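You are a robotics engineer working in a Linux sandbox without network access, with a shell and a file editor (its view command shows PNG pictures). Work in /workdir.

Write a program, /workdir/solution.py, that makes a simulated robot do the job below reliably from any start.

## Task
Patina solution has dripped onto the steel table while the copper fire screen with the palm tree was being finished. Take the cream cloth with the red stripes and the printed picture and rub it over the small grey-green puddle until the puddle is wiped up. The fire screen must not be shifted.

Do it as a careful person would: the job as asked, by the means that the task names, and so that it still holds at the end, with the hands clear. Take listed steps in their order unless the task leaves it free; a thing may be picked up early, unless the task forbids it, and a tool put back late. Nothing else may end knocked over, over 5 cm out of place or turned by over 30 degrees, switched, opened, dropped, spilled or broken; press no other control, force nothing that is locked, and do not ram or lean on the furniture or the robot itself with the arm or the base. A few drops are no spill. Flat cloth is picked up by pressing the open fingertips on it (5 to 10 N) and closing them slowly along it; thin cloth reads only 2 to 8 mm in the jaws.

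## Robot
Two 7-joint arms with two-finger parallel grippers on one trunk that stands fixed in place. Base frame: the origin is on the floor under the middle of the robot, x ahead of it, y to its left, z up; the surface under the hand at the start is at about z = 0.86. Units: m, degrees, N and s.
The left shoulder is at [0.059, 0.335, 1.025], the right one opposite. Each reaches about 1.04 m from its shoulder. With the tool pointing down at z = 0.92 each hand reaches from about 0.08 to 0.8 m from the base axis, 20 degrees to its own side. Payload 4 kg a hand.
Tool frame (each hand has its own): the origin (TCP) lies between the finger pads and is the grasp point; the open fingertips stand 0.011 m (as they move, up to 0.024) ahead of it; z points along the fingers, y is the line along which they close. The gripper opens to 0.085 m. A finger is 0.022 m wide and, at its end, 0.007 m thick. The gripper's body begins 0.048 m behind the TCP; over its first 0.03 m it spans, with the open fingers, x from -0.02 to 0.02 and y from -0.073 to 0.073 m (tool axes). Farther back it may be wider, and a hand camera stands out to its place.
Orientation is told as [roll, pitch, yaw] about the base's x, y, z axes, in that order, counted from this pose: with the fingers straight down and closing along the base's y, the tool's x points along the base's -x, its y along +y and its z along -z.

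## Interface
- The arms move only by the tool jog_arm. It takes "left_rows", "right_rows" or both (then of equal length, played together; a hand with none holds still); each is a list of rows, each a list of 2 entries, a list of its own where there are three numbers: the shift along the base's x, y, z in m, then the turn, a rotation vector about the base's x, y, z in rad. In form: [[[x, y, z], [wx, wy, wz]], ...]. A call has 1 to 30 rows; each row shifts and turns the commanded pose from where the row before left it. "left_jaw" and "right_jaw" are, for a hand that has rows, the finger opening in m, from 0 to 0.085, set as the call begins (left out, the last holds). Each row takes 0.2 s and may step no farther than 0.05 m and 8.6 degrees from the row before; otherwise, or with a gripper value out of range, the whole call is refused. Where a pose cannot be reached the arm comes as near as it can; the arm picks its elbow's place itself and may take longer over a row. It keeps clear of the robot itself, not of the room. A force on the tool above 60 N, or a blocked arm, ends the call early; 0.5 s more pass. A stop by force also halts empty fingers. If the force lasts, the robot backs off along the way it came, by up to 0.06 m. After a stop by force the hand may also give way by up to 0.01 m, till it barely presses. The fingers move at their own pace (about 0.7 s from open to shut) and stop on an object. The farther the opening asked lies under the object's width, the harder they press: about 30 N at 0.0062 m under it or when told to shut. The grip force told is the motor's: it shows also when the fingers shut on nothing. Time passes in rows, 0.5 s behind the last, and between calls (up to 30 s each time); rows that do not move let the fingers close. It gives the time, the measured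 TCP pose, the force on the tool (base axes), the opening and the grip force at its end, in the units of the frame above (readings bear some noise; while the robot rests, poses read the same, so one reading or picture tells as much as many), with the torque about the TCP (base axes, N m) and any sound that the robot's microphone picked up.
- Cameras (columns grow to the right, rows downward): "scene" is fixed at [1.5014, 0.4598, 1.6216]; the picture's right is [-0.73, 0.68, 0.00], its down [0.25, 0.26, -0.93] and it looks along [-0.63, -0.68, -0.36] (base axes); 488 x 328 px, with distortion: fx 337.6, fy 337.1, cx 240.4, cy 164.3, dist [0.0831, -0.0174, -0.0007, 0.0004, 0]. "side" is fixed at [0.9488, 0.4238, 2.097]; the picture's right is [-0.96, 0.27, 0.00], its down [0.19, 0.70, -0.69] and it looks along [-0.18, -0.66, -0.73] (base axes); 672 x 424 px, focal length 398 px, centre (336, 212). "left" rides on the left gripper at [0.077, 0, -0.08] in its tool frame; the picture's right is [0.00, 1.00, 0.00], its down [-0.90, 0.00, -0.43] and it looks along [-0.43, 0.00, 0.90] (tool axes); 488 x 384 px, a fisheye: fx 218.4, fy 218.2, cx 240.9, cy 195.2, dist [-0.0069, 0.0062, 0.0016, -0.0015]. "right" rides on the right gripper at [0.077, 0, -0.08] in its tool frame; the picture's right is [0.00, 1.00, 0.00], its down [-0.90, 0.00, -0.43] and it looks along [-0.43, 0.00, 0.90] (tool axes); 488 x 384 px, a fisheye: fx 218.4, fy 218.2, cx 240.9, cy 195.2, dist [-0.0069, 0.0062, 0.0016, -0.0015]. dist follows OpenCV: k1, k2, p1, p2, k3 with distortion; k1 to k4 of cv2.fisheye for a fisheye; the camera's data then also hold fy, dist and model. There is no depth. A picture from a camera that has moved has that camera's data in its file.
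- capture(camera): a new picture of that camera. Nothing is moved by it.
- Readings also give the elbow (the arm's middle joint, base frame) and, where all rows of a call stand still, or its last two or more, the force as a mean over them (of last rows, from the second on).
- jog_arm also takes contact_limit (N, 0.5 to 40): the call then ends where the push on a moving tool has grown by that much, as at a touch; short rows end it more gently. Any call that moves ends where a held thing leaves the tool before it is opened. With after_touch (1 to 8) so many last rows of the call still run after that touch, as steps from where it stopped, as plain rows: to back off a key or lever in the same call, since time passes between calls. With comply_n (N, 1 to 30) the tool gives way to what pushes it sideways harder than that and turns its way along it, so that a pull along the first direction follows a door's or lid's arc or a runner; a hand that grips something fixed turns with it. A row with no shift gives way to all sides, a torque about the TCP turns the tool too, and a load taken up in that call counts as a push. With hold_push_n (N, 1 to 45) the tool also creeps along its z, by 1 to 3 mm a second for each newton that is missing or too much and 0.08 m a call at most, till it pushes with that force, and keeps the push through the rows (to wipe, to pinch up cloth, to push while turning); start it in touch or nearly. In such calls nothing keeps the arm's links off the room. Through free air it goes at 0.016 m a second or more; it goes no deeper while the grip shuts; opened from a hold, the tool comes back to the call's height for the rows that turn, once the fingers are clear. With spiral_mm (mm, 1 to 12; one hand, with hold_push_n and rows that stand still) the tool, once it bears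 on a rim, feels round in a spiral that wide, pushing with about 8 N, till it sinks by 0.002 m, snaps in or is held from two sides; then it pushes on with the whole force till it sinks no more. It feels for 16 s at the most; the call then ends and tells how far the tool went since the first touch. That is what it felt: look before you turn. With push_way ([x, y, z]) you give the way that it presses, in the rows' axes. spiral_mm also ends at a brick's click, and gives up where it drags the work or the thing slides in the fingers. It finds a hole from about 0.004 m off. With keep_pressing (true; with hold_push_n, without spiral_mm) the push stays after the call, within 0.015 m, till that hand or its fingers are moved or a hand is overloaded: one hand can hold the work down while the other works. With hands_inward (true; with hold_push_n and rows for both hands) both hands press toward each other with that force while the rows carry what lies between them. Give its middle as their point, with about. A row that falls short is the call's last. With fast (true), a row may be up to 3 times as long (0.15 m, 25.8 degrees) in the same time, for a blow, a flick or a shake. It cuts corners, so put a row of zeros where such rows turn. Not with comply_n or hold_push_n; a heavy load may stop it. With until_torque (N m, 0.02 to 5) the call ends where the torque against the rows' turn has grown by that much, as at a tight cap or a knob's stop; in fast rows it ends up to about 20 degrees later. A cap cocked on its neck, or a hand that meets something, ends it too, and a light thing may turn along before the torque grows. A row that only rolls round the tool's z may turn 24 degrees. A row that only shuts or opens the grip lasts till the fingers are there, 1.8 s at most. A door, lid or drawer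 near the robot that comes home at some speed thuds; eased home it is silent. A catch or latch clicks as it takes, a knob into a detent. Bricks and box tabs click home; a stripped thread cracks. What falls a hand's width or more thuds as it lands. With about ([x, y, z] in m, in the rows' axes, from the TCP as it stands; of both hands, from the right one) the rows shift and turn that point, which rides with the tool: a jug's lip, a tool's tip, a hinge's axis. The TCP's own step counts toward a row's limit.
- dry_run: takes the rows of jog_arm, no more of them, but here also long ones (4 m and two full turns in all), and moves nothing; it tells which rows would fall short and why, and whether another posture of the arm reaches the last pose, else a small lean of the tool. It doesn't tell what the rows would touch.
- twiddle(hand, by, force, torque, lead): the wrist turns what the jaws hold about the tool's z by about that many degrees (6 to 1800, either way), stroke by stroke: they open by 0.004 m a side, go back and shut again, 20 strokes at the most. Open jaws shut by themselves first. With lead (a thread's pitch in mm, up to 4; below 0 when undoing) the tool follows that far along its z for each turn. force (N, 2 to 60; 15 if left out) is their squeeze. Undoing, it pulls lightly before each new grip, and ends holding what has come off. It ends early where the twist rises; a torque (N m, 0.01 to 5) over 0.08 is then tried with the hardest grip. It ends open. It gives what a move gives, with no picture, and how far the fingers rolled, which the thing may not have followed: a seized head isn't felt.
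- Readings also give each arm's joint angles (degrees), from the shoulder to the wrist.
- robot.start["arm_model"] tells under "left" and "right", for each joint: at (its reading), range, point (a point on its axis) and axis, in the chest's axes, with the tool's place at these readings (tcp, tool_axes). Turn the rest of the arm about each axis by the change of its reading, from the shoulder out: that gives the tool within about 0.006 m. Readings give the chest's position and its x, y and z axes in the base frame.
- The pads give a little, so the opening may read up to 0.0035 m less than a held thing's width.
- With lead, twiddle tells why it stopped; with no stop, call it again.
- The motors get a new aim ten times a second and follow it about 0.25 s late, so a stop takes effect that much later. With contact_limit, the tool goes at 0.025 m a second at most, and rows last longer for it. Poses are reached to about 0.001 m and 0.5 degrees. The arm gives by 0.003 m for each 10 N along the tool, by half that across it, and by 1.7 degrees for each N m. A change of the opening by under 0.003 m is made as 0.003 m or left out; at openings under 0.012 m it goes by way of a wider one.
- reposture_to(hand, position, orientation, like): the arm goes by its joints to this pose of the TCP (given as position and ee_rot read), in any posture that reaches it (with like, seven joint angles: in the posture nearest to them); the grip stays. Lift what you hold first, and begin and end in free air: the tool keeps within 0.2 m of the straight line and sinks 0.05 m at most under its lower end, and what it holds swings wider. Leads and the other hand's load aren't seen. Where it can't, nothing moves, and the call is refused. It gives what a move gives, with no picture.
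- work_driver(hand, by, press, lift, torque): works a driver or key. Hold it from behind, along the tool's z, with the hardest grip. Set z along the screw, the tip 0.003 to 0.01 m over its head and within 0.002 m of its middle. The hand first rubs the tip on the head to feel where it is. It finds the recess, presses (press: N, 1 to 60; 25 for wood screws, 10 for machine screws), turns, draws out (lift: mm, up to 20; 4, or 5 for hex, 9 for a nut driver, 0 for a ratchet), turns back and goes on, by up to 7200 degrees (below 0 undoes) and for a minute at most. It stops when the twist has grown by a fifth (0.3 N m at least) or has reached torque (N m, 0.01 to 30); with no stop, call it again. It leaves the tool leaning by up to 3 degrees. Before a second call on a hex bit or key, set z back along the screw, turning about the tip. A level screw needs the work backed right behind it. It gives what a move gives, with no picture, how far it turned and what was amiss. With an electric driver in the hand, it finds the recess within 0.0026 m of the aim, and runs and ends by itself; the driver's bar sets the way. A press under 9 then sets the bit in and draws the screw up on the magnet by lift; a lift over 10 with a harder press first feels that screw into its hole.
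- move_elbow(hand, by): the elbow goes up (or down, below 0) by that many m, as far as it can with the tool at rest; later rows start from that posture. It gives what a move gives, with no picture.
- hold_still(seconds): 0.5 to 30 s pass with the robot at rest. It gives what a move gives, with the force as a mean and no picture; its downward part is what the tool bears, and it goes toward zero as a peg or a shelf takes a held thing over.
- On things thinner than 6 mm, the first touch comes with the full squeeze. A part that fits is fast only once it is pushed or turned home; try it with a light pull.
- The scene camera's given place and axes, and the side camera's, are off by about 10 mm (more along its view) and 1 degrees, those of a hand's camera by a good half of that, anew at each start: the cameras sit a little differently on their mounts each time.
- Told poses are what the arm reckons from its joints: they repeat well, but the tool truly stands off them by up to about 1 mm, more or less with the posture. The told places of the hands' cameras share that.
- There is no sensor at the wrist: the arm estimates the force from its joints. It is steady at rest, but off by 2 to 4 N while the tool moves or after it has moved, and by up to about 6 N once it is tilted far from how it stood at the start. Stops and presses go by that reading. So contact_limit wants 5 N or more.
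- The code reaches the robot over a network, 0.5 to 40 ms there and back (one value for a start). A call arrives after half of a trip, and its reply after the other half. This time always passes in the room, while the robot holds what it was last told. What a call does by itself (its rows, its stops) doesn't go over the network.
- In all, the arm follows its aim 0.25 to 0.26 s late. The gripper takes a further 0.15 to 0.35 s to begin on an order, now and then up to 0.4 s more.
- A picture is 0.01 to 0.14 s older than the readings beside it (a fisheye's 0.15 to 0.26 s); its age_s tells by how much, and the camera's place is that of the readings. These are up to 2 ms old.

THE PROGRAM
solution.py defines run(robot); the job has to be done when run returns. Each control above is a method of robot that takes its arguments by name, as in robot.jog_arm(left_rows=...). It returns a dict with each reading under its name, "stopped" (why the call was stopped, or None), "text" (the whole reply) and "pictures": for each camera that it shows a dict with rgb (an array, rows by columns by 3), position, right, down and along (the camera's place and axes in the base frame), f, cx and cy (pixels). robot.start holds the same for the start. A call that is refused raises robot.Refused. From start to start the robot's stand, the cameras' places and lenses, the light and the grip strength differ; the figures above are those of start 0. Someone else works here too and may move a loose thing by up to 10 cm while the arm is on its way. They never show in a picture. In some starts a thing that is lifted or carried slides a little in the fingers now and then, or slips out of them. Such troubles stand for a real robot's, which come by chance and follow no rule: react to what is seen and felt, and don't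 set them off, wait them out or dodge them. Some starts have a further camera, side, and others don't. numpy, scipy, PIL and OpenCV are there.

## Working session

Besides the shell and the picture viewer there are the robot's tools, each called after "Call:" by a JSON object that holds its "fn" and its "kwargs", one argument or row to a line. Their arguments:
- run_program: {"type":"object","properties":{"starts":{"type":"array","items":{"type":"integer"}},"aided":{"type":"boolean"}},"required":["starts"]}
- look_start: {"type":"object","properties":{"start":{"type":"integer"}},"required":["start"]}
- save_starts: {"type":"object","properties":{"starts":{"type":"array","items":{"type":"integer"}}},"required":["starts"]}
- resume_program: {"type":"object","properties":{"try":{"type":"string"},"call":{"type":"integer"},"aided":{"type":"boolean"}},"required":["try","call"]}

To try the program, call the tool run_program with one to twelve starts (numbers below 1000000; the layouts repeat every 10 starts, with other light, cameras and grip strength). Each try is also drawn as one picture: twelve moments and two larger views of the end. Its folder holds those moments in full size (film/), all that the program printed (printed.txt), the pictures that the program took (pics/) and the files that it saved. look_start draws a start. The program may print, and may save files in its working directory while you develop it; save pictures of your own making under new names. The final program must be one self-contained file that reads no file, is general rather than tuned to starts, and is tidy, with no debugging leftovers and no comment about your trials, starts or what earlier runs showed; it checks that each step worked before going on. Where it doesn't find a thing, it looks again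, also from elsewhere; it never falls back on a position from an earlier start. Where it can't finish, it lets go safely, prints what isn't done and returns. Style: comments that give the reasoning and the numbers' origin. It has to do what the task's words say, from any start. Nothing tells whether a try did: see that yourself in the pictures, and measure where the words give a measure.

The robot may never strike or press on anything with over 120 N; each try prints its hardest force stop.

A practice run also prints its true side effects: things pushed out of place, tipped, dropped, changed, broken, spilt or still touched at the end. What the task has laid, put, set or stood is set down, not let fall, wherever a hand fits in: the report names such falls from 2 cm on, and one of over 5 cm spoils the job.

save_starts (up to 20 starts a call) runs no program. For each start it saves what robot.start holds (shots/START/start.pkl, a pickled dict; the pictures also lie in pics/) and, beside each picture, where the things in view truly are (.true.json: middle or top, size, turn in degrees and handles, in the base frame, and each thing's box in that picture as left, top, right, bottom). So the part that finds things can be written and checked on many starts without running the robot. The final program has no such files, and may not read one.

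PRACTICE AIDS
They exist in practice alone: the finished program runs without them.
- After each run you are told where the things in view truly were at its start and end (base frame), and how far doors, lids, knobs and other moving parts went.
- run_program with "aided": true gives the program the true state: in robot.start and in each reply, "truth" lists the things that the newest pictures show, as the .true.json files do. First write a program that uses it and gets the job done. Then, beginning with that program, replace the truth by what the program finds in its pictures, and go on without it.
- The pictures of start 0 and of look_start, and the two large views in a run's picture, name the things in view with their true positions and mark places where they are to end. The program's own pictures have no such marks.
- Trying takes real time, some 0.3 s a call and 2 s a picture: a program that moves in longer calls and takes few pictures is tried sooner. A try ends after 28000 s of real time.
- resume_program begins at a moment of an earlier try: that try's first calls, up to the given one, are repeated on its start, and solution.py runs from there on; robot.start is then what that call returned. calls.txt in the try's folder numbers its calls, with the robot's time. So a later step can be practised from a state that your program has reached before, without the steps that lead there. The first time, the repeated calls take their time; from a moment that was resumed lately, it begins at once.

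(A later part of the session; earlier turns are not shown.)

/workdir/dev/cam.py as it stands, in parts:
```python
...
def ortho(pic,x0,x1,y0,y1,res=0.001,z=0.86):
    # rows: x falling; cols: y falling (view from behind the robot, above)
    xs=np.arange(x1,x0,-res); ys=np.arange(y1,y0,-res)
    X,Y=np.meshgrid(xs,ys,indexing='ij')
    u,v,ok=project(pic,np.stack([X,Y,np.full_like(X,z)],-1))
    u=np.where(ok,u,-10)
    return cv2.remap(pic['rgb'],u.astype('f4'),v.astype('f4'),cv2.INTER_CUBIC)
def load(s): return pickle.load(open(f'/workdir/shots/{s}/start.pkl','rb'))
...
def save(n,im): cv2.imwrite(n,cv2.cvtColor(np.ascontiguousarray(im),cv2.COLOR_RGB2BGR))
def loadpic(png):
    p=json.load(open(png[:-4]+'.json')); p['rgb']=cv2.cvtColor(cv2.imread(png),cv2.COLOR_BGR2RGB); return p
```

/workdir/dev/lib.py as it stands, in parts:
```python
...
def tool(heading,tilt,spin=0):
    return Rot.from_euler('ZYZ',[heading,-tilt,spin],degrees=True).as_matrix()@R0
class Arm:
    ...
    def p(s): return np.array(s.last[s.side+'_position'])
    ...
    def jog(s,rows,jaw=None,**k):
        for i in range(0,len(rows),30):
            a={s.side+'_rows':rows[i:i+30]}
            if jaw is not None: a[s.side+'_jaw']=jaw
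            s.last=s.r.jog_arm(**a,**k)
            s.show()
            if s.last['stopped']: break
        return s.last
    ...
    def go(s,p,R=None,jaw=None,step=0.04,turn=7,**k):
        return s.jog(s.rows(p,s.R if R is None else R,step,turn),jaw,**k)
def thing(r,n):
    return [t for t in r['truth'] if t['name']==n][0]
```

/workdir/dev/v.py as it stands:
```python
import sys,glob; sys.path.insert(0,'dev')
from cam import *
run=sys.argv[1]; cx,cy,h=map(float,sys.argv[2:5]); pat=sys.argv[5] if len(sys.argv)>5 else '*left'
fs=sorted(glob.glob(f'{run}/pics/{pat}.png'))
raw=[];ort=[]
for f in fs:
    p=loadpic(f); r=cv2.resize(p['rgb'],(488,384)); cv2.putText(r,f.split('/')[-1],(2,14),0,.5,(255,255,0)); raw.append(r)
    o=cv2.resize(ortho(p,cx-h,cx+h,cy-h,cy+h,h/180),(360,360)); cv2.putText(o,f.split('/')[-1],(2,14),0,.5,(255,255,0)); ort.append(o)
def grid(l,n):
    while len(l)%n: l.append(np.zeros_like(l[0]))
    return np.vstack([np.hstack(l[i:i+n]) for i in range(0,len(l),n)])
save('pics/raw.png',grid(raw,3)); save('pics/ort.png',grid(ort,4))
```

View /workdir/pics/raw.png

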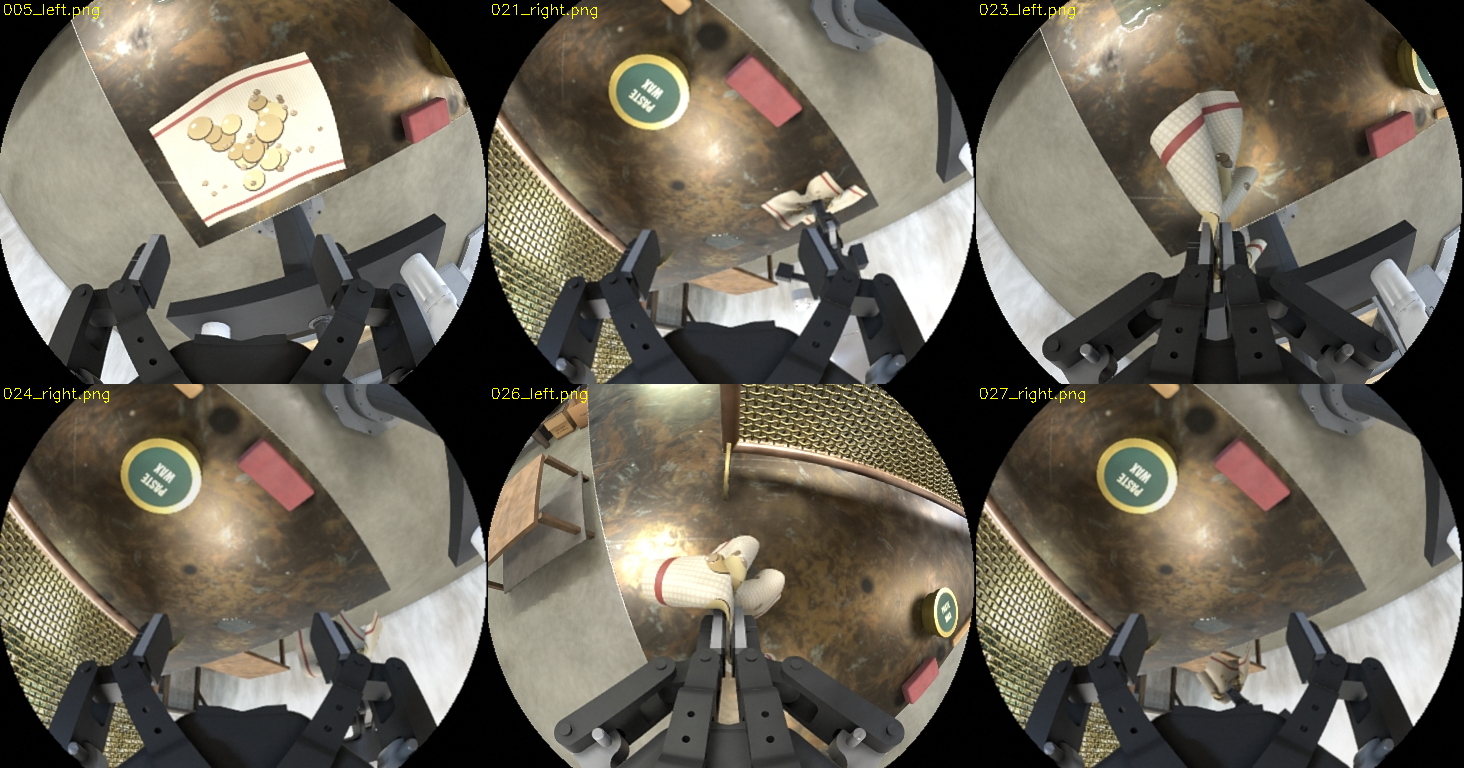

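```bash
cd /workdir; cat > dev/e3.py <<'E'
Z=[[0,0,0],[0,0,0]]
def run(robot):
    L=Arm(robot,'left'); Rr=Arm(robot,'right')
    L.jog([Z]*3,jaw=0)
    pud=np.array([0.83,0.012,0.86])
    T=tool(-22,38,180)
    def look():
        L.go([pud[0]-0.13,pud[1]+0.05,1.03],tool(-22,45,180),step=0.025)
        r=robot.capture(camera='left'); print(thing(r,'cotton rag'))
    look()
    L.go([pud[0]-0.01,pud[1],1.0],T,step=0.025)
    L.go([pud[0]-0.01,pud[1],0.91],T,step=0.015)
    robot.capture(camera='left')
    L.go([pud[0]-0.01,pud[1],0.865],step=0.005,contact_limit=6)
    L.jog([Z]*4,hold_push_n=7,push_way=[0,0,-1])
    robot.capture(camera='left');robot.capture(camera='scene')
    rows=[[[0,0.01,0],[0,0,0]]]*4+[[[0,-0.01,0],[0,0,0]]]*8+[[[0,0.01,0],[0,0,0]]]*4
    L.jog(rows,hold_push_n=7,push_way=[0,0,-1])
    robot.capture(camera='left')
    L.go(L.p+[0,0,0.14],step=0.02)
    look()
E
cat dev/lib.py dev/e3.py > solution.py
```

```text
(no output)
```

Call:
{"fn": "resume_program", "kwargs": {
  "try": "runs/003_start0",
  "call": 20,
  "aided": true
}}

```text
start 0: the program ran to its end; ended at 54 s after 15 calls; force stops 0; side effects: wax rag is still touched; picture: runs/004_start0/film.png
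truly, at the start (base frame, m): cotton rag middle [0.593, 0.012, 0.861], its own corners [[0.508, 0.108, 0.861], [0.522, -0.089, 0.862], [0.671, -0.081, 0.861], [0.657, 0.116, 0.861]], 100% lying open; copper fire screen middle [0.861, -0.419, 1.233], turned -118.0 degrees; abrasive rubber block middle [0.553, -0.232, 0.871], turned -83.0 degrees; wax tin lid middle [0.64, -0.32, 0.888], turned -90.0 degrees; paste wax tin middle [0.64, -0.32, 0.875], turned -90.0 degrees; brass wire brush middle [0.555, -0.439, 0.873], turned -90.0 degrees
truly, at the end (base frame, m): cotton rag middle [0.717, 0.055, 0.991], its own corners [[0.675, 0.075, 0.919], [0.727, 0.011, 0.946], [0.771, 0.037, 0.966], [0.736, 0.065, 0.948]], 20% lying open; copper fire screen middle [0.861, -0.419, 1.233], turned -118.0 degrees; wax tin lid middle [0.64, -0.32, 0.888], turned -90.0 degrees; abrasive rubber block middle [0.553, -0.232, 0.871], turned -83.0 degrees; paste wax tin middle [0.64, -0.32, 0.875], turned -90.0 degrees; brass wire brush middle [0.555, -0.439, 0.873], turned -90.0 degrees
t 35.0 p [0.7803, 0.0317, 1.0292] rot [-0.1, 37.6, 158.0] F [0.7, 2.1, -0.4] w 0.0031 g 7.8 q [19.6, 42.5, -6.4, 59.0, 7.6, 41.2, -5.0] el [0.3289, 0.2401, 1.3359] stop None []
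t 37.1 p [0.7005, 0.0614, 1.0296] rot [-0.1, 45.0, 158.0] F [1.7, 1.7, -0.7] w 0.0031 g 8.2 q [20.5, 28.2, -3.9, 89.8, 9.4, 17.2, -9.0] el [0.2479, 0.2661, 1.396] stop None []
{'name': 'cotton rag', 'centre': [0.719, 0.054, 0.992], 'corners': [[0.771, 0.018, 0.986], [0.75, 0.092, 1.036], [0.674, 0.074, 0.915], [0.715, 0.001, 0.951]], 'top_z': 1.047, 'own_corners': [[0.674, 0.074, 0.915], [0.715, 0.001, 0.951], [0.773, 0.042, 0.971], [0.752, 0.073, 0.952]], 'lies_open': 0.23}
t 39.6 p [0.8193, 0.0137, 1.0016] rot [0.1, 38.3, 158.0] F [0.1, 2.3, -1.0] w 0.0031 g 7.7 q [20.3, 49.9, -6.2, 49.9, 7.6, 42.1, -4.5] el [0.363, 0.224, 1.296] stop None []
t 41.7 p [0.8201, 0.0122, 0.9097] rot [-0.2, 37.8, 157.9] F [-0.1, 1.2, -1.1] w 0.0031 g 8.3 q [20.8, 54.6, -4.8, 57.0, 8.2, 30.9, -5.9] el [0.382, 0.213, 1.2691] stop None []
t 43.7 p [0.8204, 0.0117, 0.8894] rot [-0.1, 38.1, 157.9] F [0.9, 1.7, 1.7] w 0.0031 g 8.0 q [21.0, 55.8, -4.4, 58.6, 8.3, 27.8, -6.2] el [0.3871, 0.2111, 1.262] stop stopped in row 7 (left hand): the force on the tool changed by as much as was asked; the commanded pose now lies on the row's line, as far along as the tool got []
t 45.0 p [0.8204, 0.0118, 0.8886] rot [-0.1, 38.4, 157.9] F [0.0, 1.6, 5.2] w 0.0031 g 8.3 q [21.0, 55.7, -4.3, 59.1, 8.3, 26.9, -6.3] el [0.3861, 0.2108, 1.2621] stop None []
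t 48.9 p [0.8209, 0.0086, 0.8883] rot [0.4, 38.5, 158.2] F [0.4, -1.6, 5.8] w 0.0031 g 8.1 q [21.0, 56.0, -4.5, 58.8, 7.8, 27.0, -6.1] el [0.3871, 0.21, 1.2608] stop None []
t 51.8 p [0.8199, 0.0122, 1.0208] rot [0.0, 37.7, 157.9] F [-1.1, 2.7, -1.8] w 0.0031 g 8.4 q [20.7, 50.0, -5.8, 45.7, 6.8, 46.7, -3.8] el [0.363, 0.2208, 1.2949] stop None []
t 53.7 p [0.6992, 0.0619, 1.0296] rot [0.1, 45.1, 158.5] F [0.8, 1.8, -2.0] w 0.0031 g 8.1 q [21.0, 28.0, -3.2, 90.2, 8.8, 16.9, -8.9] el [0.2458, 0.2639, 1.3959] stop None []
{'name': 'cotton rag', 'centre': [0.717, 0.055, 0.991], 'corners': [[0.771, 0.038, 0.966], [0.696, 0.094, 0.943], [0.666, 0.038, 0.961], [0.762, 0.017, 0.981]], 'top_z': 1.047, 'own_corners': [[0.675, 0.075, 0.919], [0.728, 0.012, 0.946], [0.771, 0.038, 0.966], [0.736, 0.065, 0.948]], 'lies_open': 0.2}
```

```bash
cd /workdir; ls runs/004_start0/pics/*.png; python3 dev/v.py runs/004_start0 0.83 0.01 0.12 '0*'
```

```text
runs/004_start0/pics/030_left.png
runs/004_start0/pics/034_left.png
runs/004_start0/pics/037_left.png
runs/004_start0/pics/038_scene.png
runs/004_start0/pics/040_left.png
runs/004_start0/pics/044_left.png
```

View /workdir/pics/raw.png

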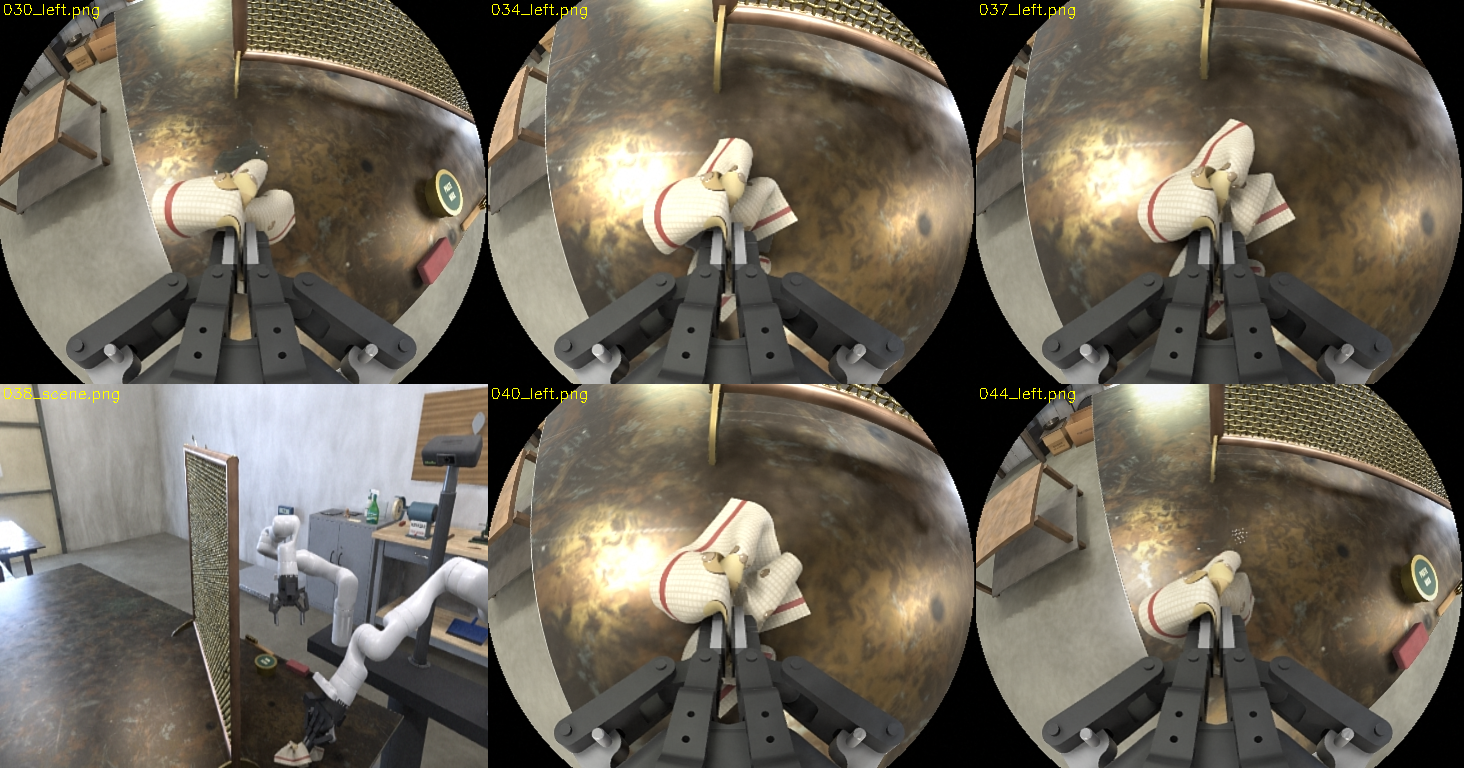

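```bash
cd /workdir; python3 - <<'E'
import sys; sys.path.insert(0,'dev')
from cam import *
ims=[ortho(loadpic(f'runs/004_start0/pics/{n}_left.png'),0.73,1.0,-0.12,0.15,0.0005) for n in ('030','044')]
save('pics/t.png',np.hstack(ims))
E
```

```text
(no output)
```

View /workdir/pics/t.png

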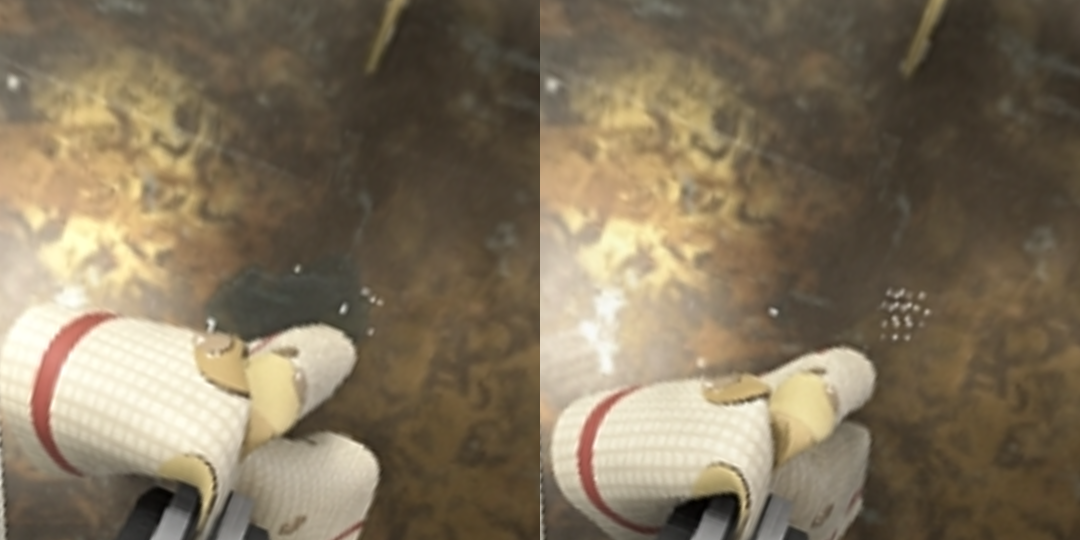

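```bash
cd /workdir; cat > dev/e4.py <<'E'
Z=[[0,0,0],[0,0,0]]
def run(robot):
    L=Arm(robot,'left')
    L.show=lambda: None
    c=np.array(thing(robot.start,'cotton rag')['centre']); pud=c+[0.237,0,0]
    shots={}
    def shot(n):
        r=robot.capture(camera='left'); shots[n]=r['pictures']['left']; shots[n]['truth']=[t for t in r['truth'] if t['name']=='cotton rag']; return r
    def show(n):
        print(n,end=' '); Arm.show(L)
    shots['c']=c
    H=-22
    L.go([c[0]-0.06,c[1]+0.08,1.08],tool(H,0,90))
    L.go([c[0]-0.04,c[1]+0.02,1.05],tool(H,15,180)); shot('cloth')
    for i,(dx,dy,z,t) in enumerate([(0,0.09,1.06,40),(0.0,-0.06,1.06,40),(0.06,0,1.11,40)]):
        L.go([c[0]+dx,c[1]+dy,z],tool(H,t,180)); shot(f'far{i}')
    def near(n):
        for i,(dx,dy,z,t) in enumerate([(-0.09,-0.03,1.0,38),(-0.07,0.09,1.0,38),(-0.13,0.05,1.0,38)]):
            L.go([pud[0]+dx,pud[1]+dy,z],tool(H,t,180)); shot(f'{n}{i}')
    def chk(n):
        for i,(dx,dy,z,t) in enumerate([(-0.19,0.07,1.0,30),(-0.20,-0.02,1.0,30)]):
            L.go([pud[0]+dx,pud[1]+dy,z],tool(H,t,180),step=0.025); shot(f'{n}{i}')
    near('near'); chk('chk')
    L.go([c[0]-0.03,c[1]+0.01,0.99],tool(H,0,180)); r=shot('hover')
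    c2=np.array(thing(r,'cotton rag')['centre']); print('moved',c2-c)
    L.go([c2[0],c2[1],0.89],tool(H,0,180)); r=shot('low')
    c3=np.array(thing(r,'cotton rag')['centre']); print('moved',c3-c)
    if np.linalg.norm(c3-c2)>0.01: L.go([c3[0],c3[1],0.89])
    L.go([c3[0],c3[1],0.86],step=0.005,contact_limit=6); show('touch')
    L.jog([Z]*3,hold_push_n=7)
    for j in (0.065,0.045,0.025,0):
        L.jog([Z]*3,jaw=j,hold_push_n=7)
    show('pinch')
    L.go([c3[0],c3[1],1.0],step=0.02); show('lift'); shot('lift')
    chk('held')
    T=tool(H,38,180)
    L.go([pud[0]-0.03,pud[1],1.0],T,step=0.025)
    L.go([pud[0]-0.03,pud[1],0.905],T,step=0.015)
    L.go([pud[0]-0.03,pud[1],0.865],step=0.005,contact_limit=6); show('touch')
    pts=[]
    for i,x in enumerate([-0.03,-0.01,0.01,0.03]):
        s=1 if i%2 else -1
        pts+=[pud[:2]+[x,-s*0.04],pud[:2]+[x,s*0.04]]
    rows=[];p=L.p[:2]
    for q in pts:
        n=int(np.ceil(np.linalg.norm(q-p)/0.012)); rows+=[[[*((q-p)/n).tolist(),0],[0,0,0]]]*n; p=q
    L.jog(rows,hold_push_n=7,push_way=[0,0,-1]); show('wiped'); shot('wiping')
    L.go([*L.p[:2],1.0],step=0.02); show('lift')
    chk('check')
    L.go([c3[0],c3[1],1.0],tool(H,0,180),step=0.025)
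    L.go([c3[0],c3[1],0.905],step=0.015)
    L.go([c3[0],c3[1],0.87],step=0.005,contact_limit=5); show('touch')
    L.jog([Z]*4,jaw=0.085); show('open')
    L.go([c3[0],c3[1],1.0],step=0.02); shot('laid')
    L.go([c[0]-0.04,c[1]+0.02,1.05],tool(H,15,180)); shot('laid2')
    near('after')
    L.go([c[0]-0.04,c[1]+0.05,1.05],tool(H,0,180))
    L.jog([Z]*6,jaw=0); show('shut empty')
    pickle.dump(shots,open('shots.pkl','wb'))
E
cat dev/lib.py dev/e4.py > solution.py
```

```text
(no output)
```

Call:
{"fn": "run_program", "kwargs": {
  "starts": [0,1,2,3],
  "aided": true
}}

```text
start 0: the program ran to its end; ended at 79 s after 62 calls; force stops 0; side effects: none; picture: runs/005_start0/film.png
truly, at the start (base frame, m): cotton rag middle [0.593, 0.012, 0.861], its own corners [[0.508, 0.108, 0.861], [0.522, -0.089, 0.862], [0.671, -0.081, 0.861], [0.657, 0.116, 0.861]], 100% lying open; copper fire screen middle [0.861, -0.419, 1.233], turned -118.0 degrees; abrasive rubber block middle [0.553, -0.232, 0.871], turned -83.0 degrees; wax tin lid middle [0.64, -0.32, 0.888], turned -90.0 degrees; paste wax tin middle [0.64, -0.32, 0.875], turned -90.0 degrees; brass wire brush middle [0.555, -0.439, 0.873], turned -90.0 degrees
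truly, at the end (base frame, m): cotton rag middle [0.586, 0.001, 0.871], its own corners [[0.526, 0.034, 0.861], [0.574, -0.027, 0.864], [0.617, -0.033, 0.861], [0.607, 0.007, 0.862]], 32% lying open; copper fire screen middle [0.861, -0.419, 1.233], turned -118.0 degrees; abrasive rubber block middle [0.553, -0.232, 0.871], turned -83.0 degrees; wax tin lid middle [0.64, -0.32, 0.888], turned -90.0 degrees; paste wax tin middle [0.64, -0.32, 0.875], turned -90.0 degrees; brass wire brush middle [0.555, -0.439, 0.873], turned -90.0 degrees
moved [0. 0. 0.]
moved [0. 0. 0.]
touch t 23.0 p [0.5933, 0.0115, 0.8711] rot [0.1, 0.2, 158.2] F [-0.2, -0.1, 0.2] w 0.0853 g 0.0 q [27.3, 51.1, -7.9, 59.7, 6.4, 69.4, -12.7] el [0.353, 0.185, 1.29] stop stopped in row 7 (left hand): the force on the tool changed by as much as was asked; the commanded pose now lies on the row's line, as far along as the tool got []
pinch t 32.1 p [0.5938, 0.0114, 0.8847] rot [0.0, 0.4, 158.1] F [1.5, 2.1, 6.5] w 0.0028 g 30.0 q [27.4, 50.3, -7.8, 58.7, 6.4, 70.9, -12.5] el [0.3501, 0.1861, 1.2939] stop None []
lift t 33.9 p [0.5917, 0.0127, 0.9951] rot [0.0, 0.0, 158.0] F [0.9, 3.6, -0.8] w 0.0028 g 29.9 q [28.0, 46.8, -7.8, 45.2, 5.7, 88.2, -11.5] el [0.3328, 0.1909, 1.3128] stop None []
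touch t 42.9 p [0.8, 0.0113, 0.8894] rot [0.1, 38.0, 158.0] F [0.2, 0.5, 2.2] w 0.0028 g 29.9 q [21.3, 53.2, -4.8, 64.3, 10.4, 24.8, -8.8] el [0.3759, 0.2131, 1.2769] stop stopped in row 6 (left hand): the force on the tool changed by as much as was asked; the commanded pose now lies on the row's line, as far along as the tool got []
wiped t 51.6 p [0.8608, 0.05, 0.8881] rot [0.3, 38.9, 158.0] F [0.4, -1.3, 8.9] w 0.0028 g 29.4 q [14.9, 59.6, -9.0, 51.6, 8.2, 30.5, -0.2] el [0.412, 0.242, 1.239] stop None []
lift t 53.4 p [0.8593, 0.0521, 0.9895] rot [-0.1, 37.9, 157.8] F [1.5, 2.4, -1.2] w 0.0028 g 29.9 q [15.2, 55.3, -9.5, 41.1, 7.3, 46.2, 0.9] el [0.395, 0.2447, 1.2649] stop None []
touch t 63.2 p [0.5932, 0.0117, 0.8895] rot [-0.2, 0.2, 158.1] F [0.6, 1.4, 2.6] w 0.0028 g 29.5 q [28.0, 50.1, -6.5, 58.1, 5.5, 71.9, -12.0] el [0.3469, 0.1828, 1.295] stop stopped in row 6 (left hand): the force on the tool changed by as much as was asked; the commanded pose now lies on the row's line, as far along as the tool got []
open t 65.8 p [0.5927, 0.012, 0.8894] rot [-0.2, 0.1, 158.1] F [1.3, 0.8, -0.6] w 0.0849 g 0.1 q [28.0, 50.1, -6.5, 58.2, 5.5, 72.0, -12.1] el [0.3469, 0.1828, 1.295] stop None []
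shut empty t 78.6 p [0.5523, 0.0605, 1.0491] rot [0.0, 0.1, 158.1] F [-0.3, 0.8, -0.3] w 0.0 g 21.9 q [24.8, 36.3, -8.2, 55.2, 4.8, 88.7, -9.6] el [0.2881, 0.231, 1.3648] stop None []

start 1: the program ran to its end; ended at 78 s after 62 calls; force stops 0; side effects: none; picture: runs/005_start1/film.png
truly, at the start (base frame, m): cotton rag middle [0.543, 0.013, 0.861], its own corners [[0.458, 0.108, 0.861], [0.472, -0.089, 0.862], [0.621, -0.081, 0.861], [0.607, 0.116, 0.861]], 100% lying open; copper fire screen middle [0.811, -0.419, 1.233], turned -118.0 degrees; abrasive rubber block middle [0.503, -0.232, 0.871], turned -83.0 degrees; wax tin lid middle [0.59, -0.32, 0.888], turned -90.0 degrees; paste wax tin middle [0.59, -0.32, 0.875], turned -90.0 degrees; brass wire brush middle [0.505, -0.439, 0.873], turned -90.0 degrees
truly, at the end (base frame, m): cotton rag middle [0.547, 0.03, 0.871], its own corners [[0.457, 0.033, 0.861], [0.521, 0.024, 0.862], [0.545, -0.023, 0.862], [0.555, 0.043, 0.861]], 30% lying open; copper fire screen middle [0.811, -0.419, 1.233], turned -118.0 degrees; abrasive rubber block middle [0.503, -0.232, 0.871], turned -83.0 degrees; wax tin lid middle [0.59, -0.32, 0.888], turned -90.0 degrees; paste wax tin middle [0.59, -0.32, 0.875], turned -90.0 degrees; brass wire brush middle [0.505, -0.439, 0.873], turned -90.0 degrees
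moved [0. 0. 0.]
moved [0. 0. 0.]
touch t 20.7 p [0.5434, 0.0133, 0.8721] rot [0.0, -0.1, 158.0] F [-0.1, 0.4, 0.3] w 0.0851 g 0.1 q [22.4, 47.1, -21.4, 71.0, 17.1, 65.1, -22.7] el [0.3459, 0.2191, 1.3131] stop stopped in row 6 (left hand): the force on the tool changed by as much as was asked; the commanded pose now lies on the row's line, as far along as the tool got []
pinch t 33.9 p [0.5438, 0.0125, 0.8853] rot [0.0, 0.1, 158.3] F [0.7, 0.8, 7.1] w 0.0032 g 13.5 q [22.5, 46.2, -21.3, 70.1, 16.7, 66.6, -22.7] el [0.3409, 0.2198, 1.3178] stop None []
lift t 35.6 p [0.542, 0.0138, 0.9963] rot [-0.1, -0.2, 158.2] F [0.4, 1.0, -1.0] w 0.0032 g 13.9 q [23.4, 41.2, -21.8, 58.3, 14.3, 83.1, -20.2] el [0.315, 0.2259, 1.343] stop None []
touch t 44.5 p [0.75, 0.0118, 0.8892] rot [0.0, 38.1, 158.0] F [-0.2, 0.6, 0.9] w 0.0032 g 14.4 q [20.0, 48.0, -10.4, 76.7, 28.3, 19.4, -26.0] el [0.355, 0.2279, 1.3069] stop stopped in row 7 (left hand): the force on the tool changed by as much as was asked; the commanded pose now lies on the row's line, as far along as the tool got []
wiped t 53.1 p [0.8109, 0.0503, 0.8881] rot [0.3, 39.0, 158.0] F [0.0, -3.2, 6.5] w 0.0032 g 14.5 q [12.2, 53.6, -15.9, 66.6, 24.5, 23.2, -14.6] el [0.3911, 0.2639, 1.2759] stop None []
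lift t 54.8 p [0.8093, 0.0548, 0.9899] rot [-0.1, 37.9, 157.8] F [1.1, 1.1, -2.8] w 0.0032 g 13.8 q [10.9, 48.1, -20.1, 58.1, 21.4, 38.6, -9.7] el [0.3668, 0.277, 1.3078] stop None []
touch t 63.8 p [0.5433, 0.0124, 0.8892] rot [0.0, 0.0, 158.2] F [-0.1, 0.9, 2.2] w 0.0032 g 13.9 q [23.6, 45.6, -19.2, 69.8, 14.7, 66.9, -21.3] el [0.3368, 0.215, 1.32] stop stopped in row 5 (left hand): the force on the tool changed by as much as was asked; the commanded pose now lies on the row's line, as far along as the tool got []
open t 66.1 p [0.5427, 0.0127, 0.8883] rot [0.0, -0.1, 158.1] F [0.1, 0.7, -0.1] w 0.0851 g 0.1 q [23.6, 45.7, -19.2, 69.9, 14.7, 66.8, -21.3] el [0.3369, 0.216, 1.3201] stop None []
shut empty t 77.7 p [0.5023, 0.0632, 1.0494] rot [0.1, -0.4, 158.0] F [0.3, 1.5, -0.3] w 0.0 g 35.1 q [20.1, 30.8, -19.7, 66.2, 9.8, 84.9, -16.1] el [0.2618, 0.2619, 1.3869] stop None []

start 2: the program ran to its end; ended at 73 s after 62 calls; force stops 0; side effects: none; picture: runs/005_start2/film.png
truly, at the start (base frame, m): cotton rag middle [0.493, 0.012, 0.861], its own corners [[0.408, 0.108, 0.861], [0.422, -0.089, 0.862], [0.571, -0.081, 0.861], [0.557, 0.116, 0.861]], 100% lying open; copper fire screen middle [0.761, -0.419, 1.233], turned -118.0 degrees; abrasive rubber block middle [0.453, -0.232, 0.871], turned -83.0 degrees; wax tin lid middle [0.54, -0.32, 0.888], turned -90.0 degrees; paste wax tin middle [0.54, -0.32, 0.875], turned -90.0 degrees; brass wire brush middle [0.455, -0.439, 0.873], turned -90.0 degrees
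truly, at the end (base frame, m): cotton rag middle [0.49, 0.022, 0.871], its own corners [[0.406, 0.036, 0.862], [0.476, -0.004, 0.861], [0.503, -0.021, 0.861], [0.517, 0.061, 0.861]], 34% lying open; copper fire screen middle [0.761, -0.419, 1.233], turned -118.0 degrees; abrasive rubber block middle [0.453, -0.232, 0.871], turned -83.0 degrees; wax tin lid middle [0.54, -0.32, 0.888], turned -90.0 degrees; paste wax tin middle [0.54, -0.32, 0.875], turned -90.0 degrees; brass wire brush middle [0.455, -0.439, 0.873], turned -90.0 degrees
moved [0. 0. 0.]
moved [0. 0. 0.]
touch t 20.5 p [0.4926, 0.0117, 0.8729] rot [-0.2, 0.0, 158.2] F [-0.1, 0.9, 1.6] w 0.085 g 0.5 q [30.3, 40.5, -10.5, 81.5, 8.1, 58.7, -20.7] el [0.298, 0.1969, 1.3451] stop stopped in row 6 (left hand): the force on the tool changed by as much as was asked; the commanded pose now lies on the row's line, as far along as the tool got []
pinch t 29.8 p [0.4931, 0.0116, 0.886] rot [-0.1, -0.1, 158.3] F [-0.3, 0.6, 7.2] w 0.0027 g 43.0 q [30.1, 39.8, -10.6, 80.2, 7.8, 60.8, -20.4] el [0.2951, 0.2, 1.349] stop None []
lift t 31.5 p [0.4924, 0.0127, 0.9965] rot [-0.1, -0.3, 158.2] F [0.8, 0.3, -0.4] w 0.0027 g 43.0 q [30.1, 34.1, -11.1, 69.1, 6.4, 77.7, -19.0] el [0.266, 0.217, 1.374] stop None []
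touch t 39.9 p [0.6995, 0.0117, 0.8912] rot [-0.3, 38.1, 157.5] F [0.4, 0.1, 1.1] w 0.0027 g 42.5 q [27.5, 42.3, -0.7, 87.5, 18.6, 12.9, -22.2] el [0.314, 0.2039, 1.336] stop stopped in row 6 (left hand): the force on the tool changed by as much as was asked; the commanded pose now lies on the row's line, as far along as the tool got []
wiped t 48.5 p [0.7606, 0.0498, 0.8899] rot [-0.2, 38.5, 157.4] F [0.0, -0.3, 7.2] w 0.0027 g 43.0 q [17.1, 47.1, -7.9, 78.5, 16.6, 16.8, -12.3] el [0.355, 0.2449, 1.3119] stop None []
lift t 50.2 p [0.7599, 0.0526, 0.9944] rot [-0.5, 38.0, 157.3] F [0.1, 1.1, 0.8] w 0.0027 g 43.2 q [15.2, 40.4, -11.9, 70.7, 14.4, 32.0, -8.8] el [0.3231, 0.2641, 1.346] stop None []
touch t 59.2 p [0.4933, 0.012, 0.8907] rot [-0.1, 0.1, 157.7] F [2.1, 2.1, 2.9] w 0.0027 g 42.8 q [29.7, 39.4, -11.4, 80.2, 8.4, 61.2, -20.4] el [0.294, 0.203, 1.3512] stop stopped in row 6 (left hand): the force on the tool changed by as much as was asked; the commanded pose now lies on the row's line, as far along as the tool got []
open t 61.9 p [0.4931, 0.012, 0.89] rot [-0.1, 0.0, 157.8] F [2.0, 1.6, 0.7] w 0.085 g 0.0 q [29.7, 39.4, -11.4, 80.3, 8.4, 61.1, -20.4] el [0.294, 0.203, 1.3512] stop None []
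shut empty t 73.2 p [0.4534, 0.0616, 1.0501] rot [0.0, 0.0, 157.7] F [2.0, 1.8, -0.3] w 0.0 g 35.0 q [26.4, 24.0, -12.1, 75.8, 4.9, 80.8, -16.0] el [0.214, 0.2589, 1.41] stop None []

start 3: the program ran to its end; ended at 81 s after 62 calls; force stops 0; side effects: none; picture: runs/005_start3/film.png
truly, at the start (base frame, m): cotton rag middle [0.543, -0.038, 0.861], its own corners [[0.458, 0.058, 0.861], [0.472, -0.139, 0.862], [0.621, -0.131, 0.861], [0.607, 0.066, 0.861]], 100% lying open; copper fire screen middle [0.811, -0.469, 1.233], turned -118.0 degrees; abrasive rubber block middle [0.503, -0.282, 0.871], turned -83.0 degrees; wax tin lid middle [0.59, -0.37, 0.888], turned -90.0 degrees; paste wax tin middle [0.59, -0.37, 0.875], turned -90.0 degrees; brass wire brush middle [0.505, -0.489, 0.873], turned -90.0 degrees
truly, at the end (base frame, m): cotton rag middle [0.539, -0.036, 0.87], its own corners [[0.459, 0.003, 0.861], [0.525, -0.055, 0.861], [0.552, -0.106, 0.861], [0.568, -0.009, 0.863]], 41% lying open; copper fire screen middle [0.811, -0.469, 1.233], turned -118.0 degrees; abrasive rubber block middle [0.503, -0.282, 0.871], turned -83.0 degrees; wax tin lid middle [0.59, -0.37, 0.888], turned -90.0 degrees; paste wax tin middle [0.59, -0.37, 0.875], turned -90.0 degrees; brass wire brush middle [0.505, -0.489, 0.873], turned -90.0 degrees
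moved [0. 0. 0.]
moved [0. 0. 0.]
touch t 23.5 p [0.543, -0.0381, 0.8723] rot [0.0, 0.1, 158.1] F [-0.4, 1.6, 1.4] w 0.0851 g 0.2 q [34.4, 49.0, -6.1, 63.6, 5.1, 67.4, -18.4] el [0.325, 0.1552, 1.3009] stop stopped in row 6 (left hand): the force on the tool changed by as much as was asked; the commanded pose now lies on the row's line, as far along as the tool got []
pinch t 36.5 p [0.543, -0.0388, 0.8852] rot [0.0, 0.0, 158.1] F [-0.7, 1.7, 7.4] w 0.0036 g 6.3 q [34.4, 48.5, -6.2, 62.3, 4.9, 69.5, -18.4] el [0.322, 0.157, 1.3042] stop None []
lift t 38.2 p [0.5423, -0.0373, 0.9951] rot [0.0, 0.0, 158.1] F [0.1, 0.1, -1.0] w 0.0036 g 6.4 q [34.7, 44.3, -6.2, 49.9, 4.3, 85.9, -17.6] el [0.3039, 0.1669, 1.3259] stop None []
touch t 46.7 p [0.7505, -0.0387, 0.8894] rot [-0.4, 38.4, 157.7] F [0.9, 1.6, 0.8] w 0.0036 g 6.6 q [30.3, 50.1, 0.6, 71.0, 13.5, 21.3, -18.9] el [0.3412, 0.171, 1.2941] stop stopped in row 7 (left hand): the force on the tool changed by as much as was asked; the commanded pose now lies on the row's line, as far along as the tool got []
wiped t 55.3 p [0.81, 0.0001, 0.8883] rot [-0.2, 38.6, 157.7] F [2.0, 0.0, 7.2] w 0.0036 g 6.0 q [22.0, 55.0, -4.9, 60.9, 11.2, 25.9, -9.5] el [0.3809, 0.2061, 1.2661] stop None []
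lift t 57.1 p [0.8099, 0.0022, 0.9925] rot [-0.2, 38.0, 157.7] F [-0.4, 1.4, -1.0] w 0.0036 g 6.4 q [21.3, 49.8, -6.8, 51.8, 9.8, 40.9, -6.9] el [0.3611, 0.2189, 1.2969] stop None []
touch t 66.0 p [0.5437, -0.0388, 0.8885] rot [-0.2, 0.0, 158.0] F [-1.0, 0.9, 3.3] w 0.0036 g 6.8 q [34.6, 48.4, -5.9, 61.8, 4.8, 70.1, -18.2] el [0.3219, 0.1559, 1.3051] stop stopped in row 6 (left hand): the force on the tool changed by as much as was asked; the commanded pose now lies on the row's line, as far along as the tool got []
open t 68.5 p [0.5434, -0.0384, 0.888] rot [-0.2, 0.1, 158.0] F [-0.6, 2.0, 0.1] w 0.0851 g 0.0 q [34.6, 48.2, -5.9, 62.2, 4.9, 69.7, -18.2] el [0.3211, 0.1559, 1.3062] stop None []
shut empty t 81.4 p [0.5033, 0.0123, 1.0496] rot [-0.1, 0.2, 157.8] F [0.5, 0.0, -0.6] w 0.0 g 25.4 q [31.8, 33.6, -7.5, 59.7, 4.3, 86.8, -16.2] el [0.26, 0.2122, 1.376] stop None []
```

```bash
cd /workdir; cat > dev/v2.py <<'E'
import sys,glob; sys.path.insert(0,'dev')
from cam import *
names=sys.argv[1].split(','); h=float(sys.argv[2]); n=int(sys.argv[3])
rows=[]
for run in sys.argv[4:]:
    S=pickle.load(open(run+'/shots.pkl','rb')); c=S['c']+[0.237,0,0]
    r=[]
    for k in names:
        o=cv2.resize(ortho(S[k],c[0]-h,c[0]+h,c[1]-h,c[1]+h,2*h/n),(n,n)); cv2.putText(o,run.split('start')[-1]+' '+k,(2,12),0,.4,(255,255,0)); r.append(o)
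    rows.append(np.hstack(r))
save('pics/t.png',np.vstack(rows))
E
python3 dev/v2.py near0,near2,held0,check0,check1,after0,after2 0.08 215 runs/005_start?
```

```text
(no output)
```

View /workdir/pics/t.png

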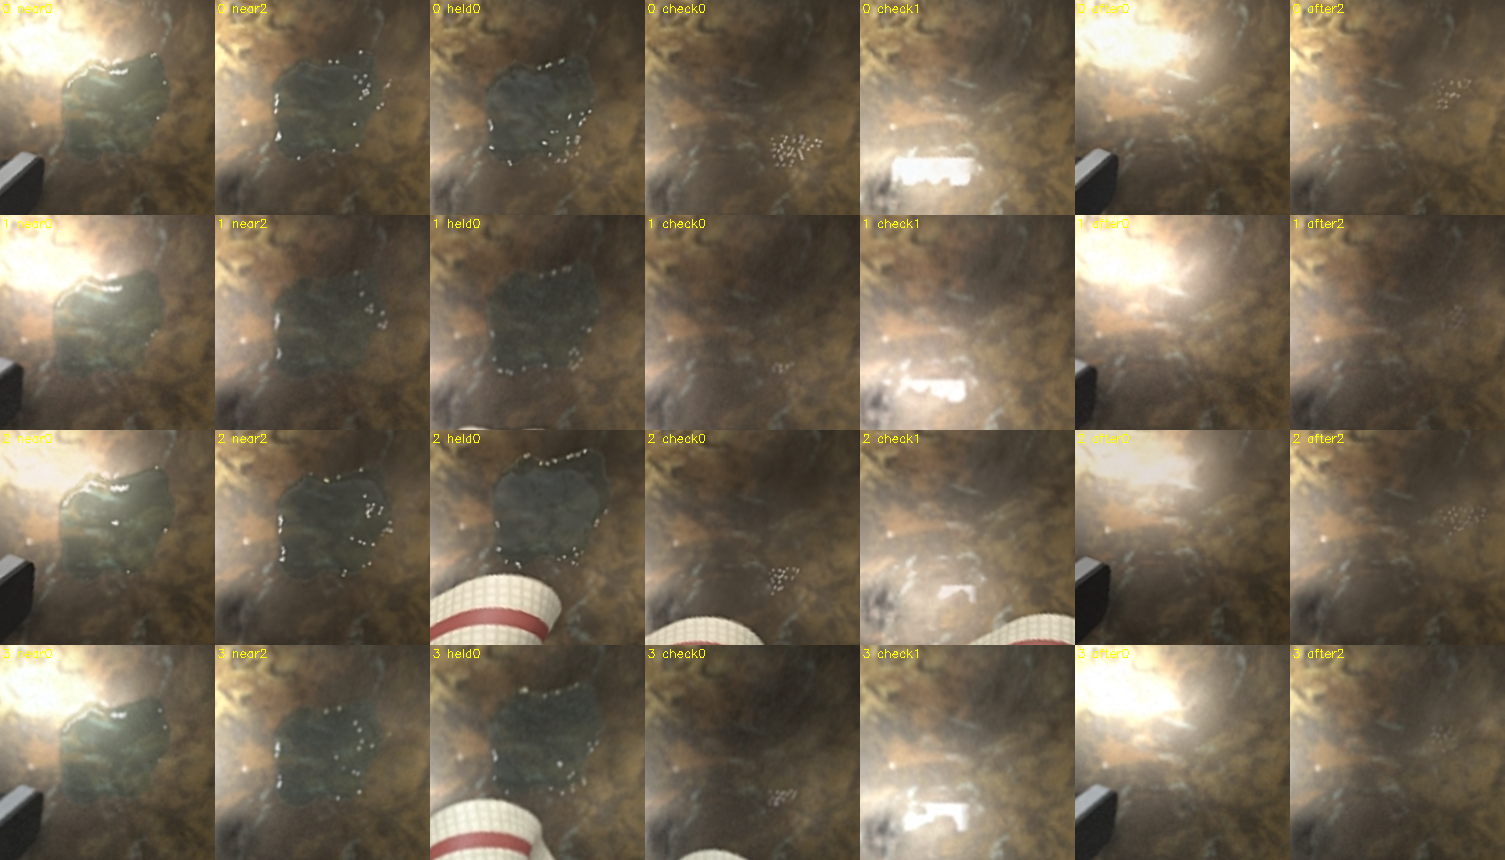

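```bash
cd /workdir; sed -n 40,50p runs/005_start0/calls.txt | tr '\n' ';'; cat > dev/e5.py <<'E'
Z=[[0,0,0],[0,0,0]]
def run(robot):
    L=Arm(robot,'left')
    L.show=lambda: None
    c=np.array([0.593,0.012,0.861]); pud=c+[0.237,0,0]
    shots={'c':c}; H=-22
    def shot(n):
        r=robot.capture(camera='left'); shots[n]=r['pictures']['left']; return r
    def chk(n):
        for i,(dx,dy,z,t) in enumerate([(-0.19,0.07,1.0,30),(-0.20,-0.02,1.0,30),(-0.17,-0.02,1.0,30)]):
            L.go([pud[0]+dx,pud[1]+dy,z],tool(H,t,180),step=0.025); shot(f'{n}{i}')
    chk('a')
    L.last=robot.hold_still(seconds=30)
    chk('b')
    T=tool(H,38,180)
    L.go([pud[0]-0.03,pud[1],1.0],T,step=0.025)
    L.go([pud[0]-0.03,pud[1],0.905],T,step=0.015)
    L.go([pud[0]-0.03,pud[1],0.865],step=0.005,contact_limit=6)
    pts=[]
    for i,x in enumerate([-0.045,-0.03,-0.015,0,0.015,0.03,0.015,0,-0.015,-0.03,-0.045]):
        s=1 if i%2 else -1
        pts+=[pud[:2]+[x,-s*0.045],pud[:2]+[x,s*0.045]]
    rows=[];p=L.p[:2]
    for q in pts:
        n=int(np.ceil(np.linalg.norm(q-p)/0.012)); rows+=[[[*((q-p)/n).tolist(),0],[0,0,0]]]*n; p=q
    L.jog(rows,hold_push_n=7,push_way=[0,0,-1])
    L.go([*L.p[:2],1.0],step=0.02)
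    chk('c')
    L.last=robot.hold_still(seconds=30)
    chk('d')
    pickle.dump(shots,open('shots.pkl','wb'))
E
cat dev/lib.py dev/e5.py > solution.py
```

```text
40 51.6 s jog_arm;41 51.6 s capture;42 53.4 s jog_arm;43 56.5 s jog_arm;44 56.5 s capture;45 57.8 s jog_arm;46 57.9 s capture;47 59.6 s jog_arm;48 61.5 s jog_arm;49 63.2 s jog_arm;50 65.8 s jog_arm;
```

Call:
{"fn": "resume_program", "kwargs": {
  "try": "runs/005_start0",
  "call": 42
}}

```text
start 0: the program ran to its end; ended at 165 s after 34 calls; force stops 0; side effects: wax rag is still touched; picture: runs/006_start0/film.png
truly, at the start (base frame, m): cotton rag middle [0.593, 0.012, 0.861], its own corners [[0.508, 0.108, 0.861], [0.522, -0.089, 0.862], [0.671, -0.081, 0.861], [0.657, 0.116, 0.861]], 100% lying open; copper fire screen middle [0.861, -0.419, 1.233], turned -118.0 degrees; abrasive rubber block middle [0.553, -0.232, 0.871], turned -83.0 degrees; wax tin lid middle [0.64, -0.32, 0.888], turned -90.0 degrees; paste wax tin middle [0.64, -0.32, 0.875], turned -90.0 degrees; brass wire brush middle [0.555, -0.439, 0.873], turned -90.0 degrees
truly, at the end (base frame, m): cotton rag middle [0.668, -0.012, 0.961], its own corners [[0.616, 0.027, 0.907], [0.694, -0.035, 0.912], [0.686, -0.055, 0.932], [0.692, 0.006, 0.916]], 18% lying open; copper fire screen middle [0.861, -0.419, 1.233], turned -118.0 degrees; abrasive rubber block middle [0.553, -0.232, 0.871], turned -83.0 degrees; wax tin lid middle [0.64, -0.32, 0.888], turned -90.0 degrees; paste wax tin middle [0.64, -0.32, 0.875], turned -90.0 degrees; brass wire brush middle [0.555, -0.439, 0.873], turned -90.0 degrees
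```

```bash
cd /workdir; python3 - <<'E'
import sys,glob; sys.path.insert(0,'dev')
from cam import *
S=pickle.load(open(sorted(glob.glob('runs/006*'))[0]+'/shots.pkl','rb')); S0=pickle.load(open('runs/005_start0/shots.pkl','rb'))
S['before0']=S0['held0'];S['before1']=S0['held1'];S['before2']=S0['chk1']
c=S['c']+[0.237,0,0];h=.08;n=260
rows=[]
for i in range(3):
    r=[]
    for k in ['before','a','b','c','d']:
        o=cv2.resize(ortho(S[k+str(i)],c[0]-h,c[0]+h,c[1]-h,c[1]+h,2*h/n),(n,n)); cv2.putText(o,k+str(i),(2,12),0,.4,(255,255,0)); r.append(o)
    rows.append(np.hstack(r))
save('pics/t.png',np.vstack(rows))
E
```

```text
(no output)
```

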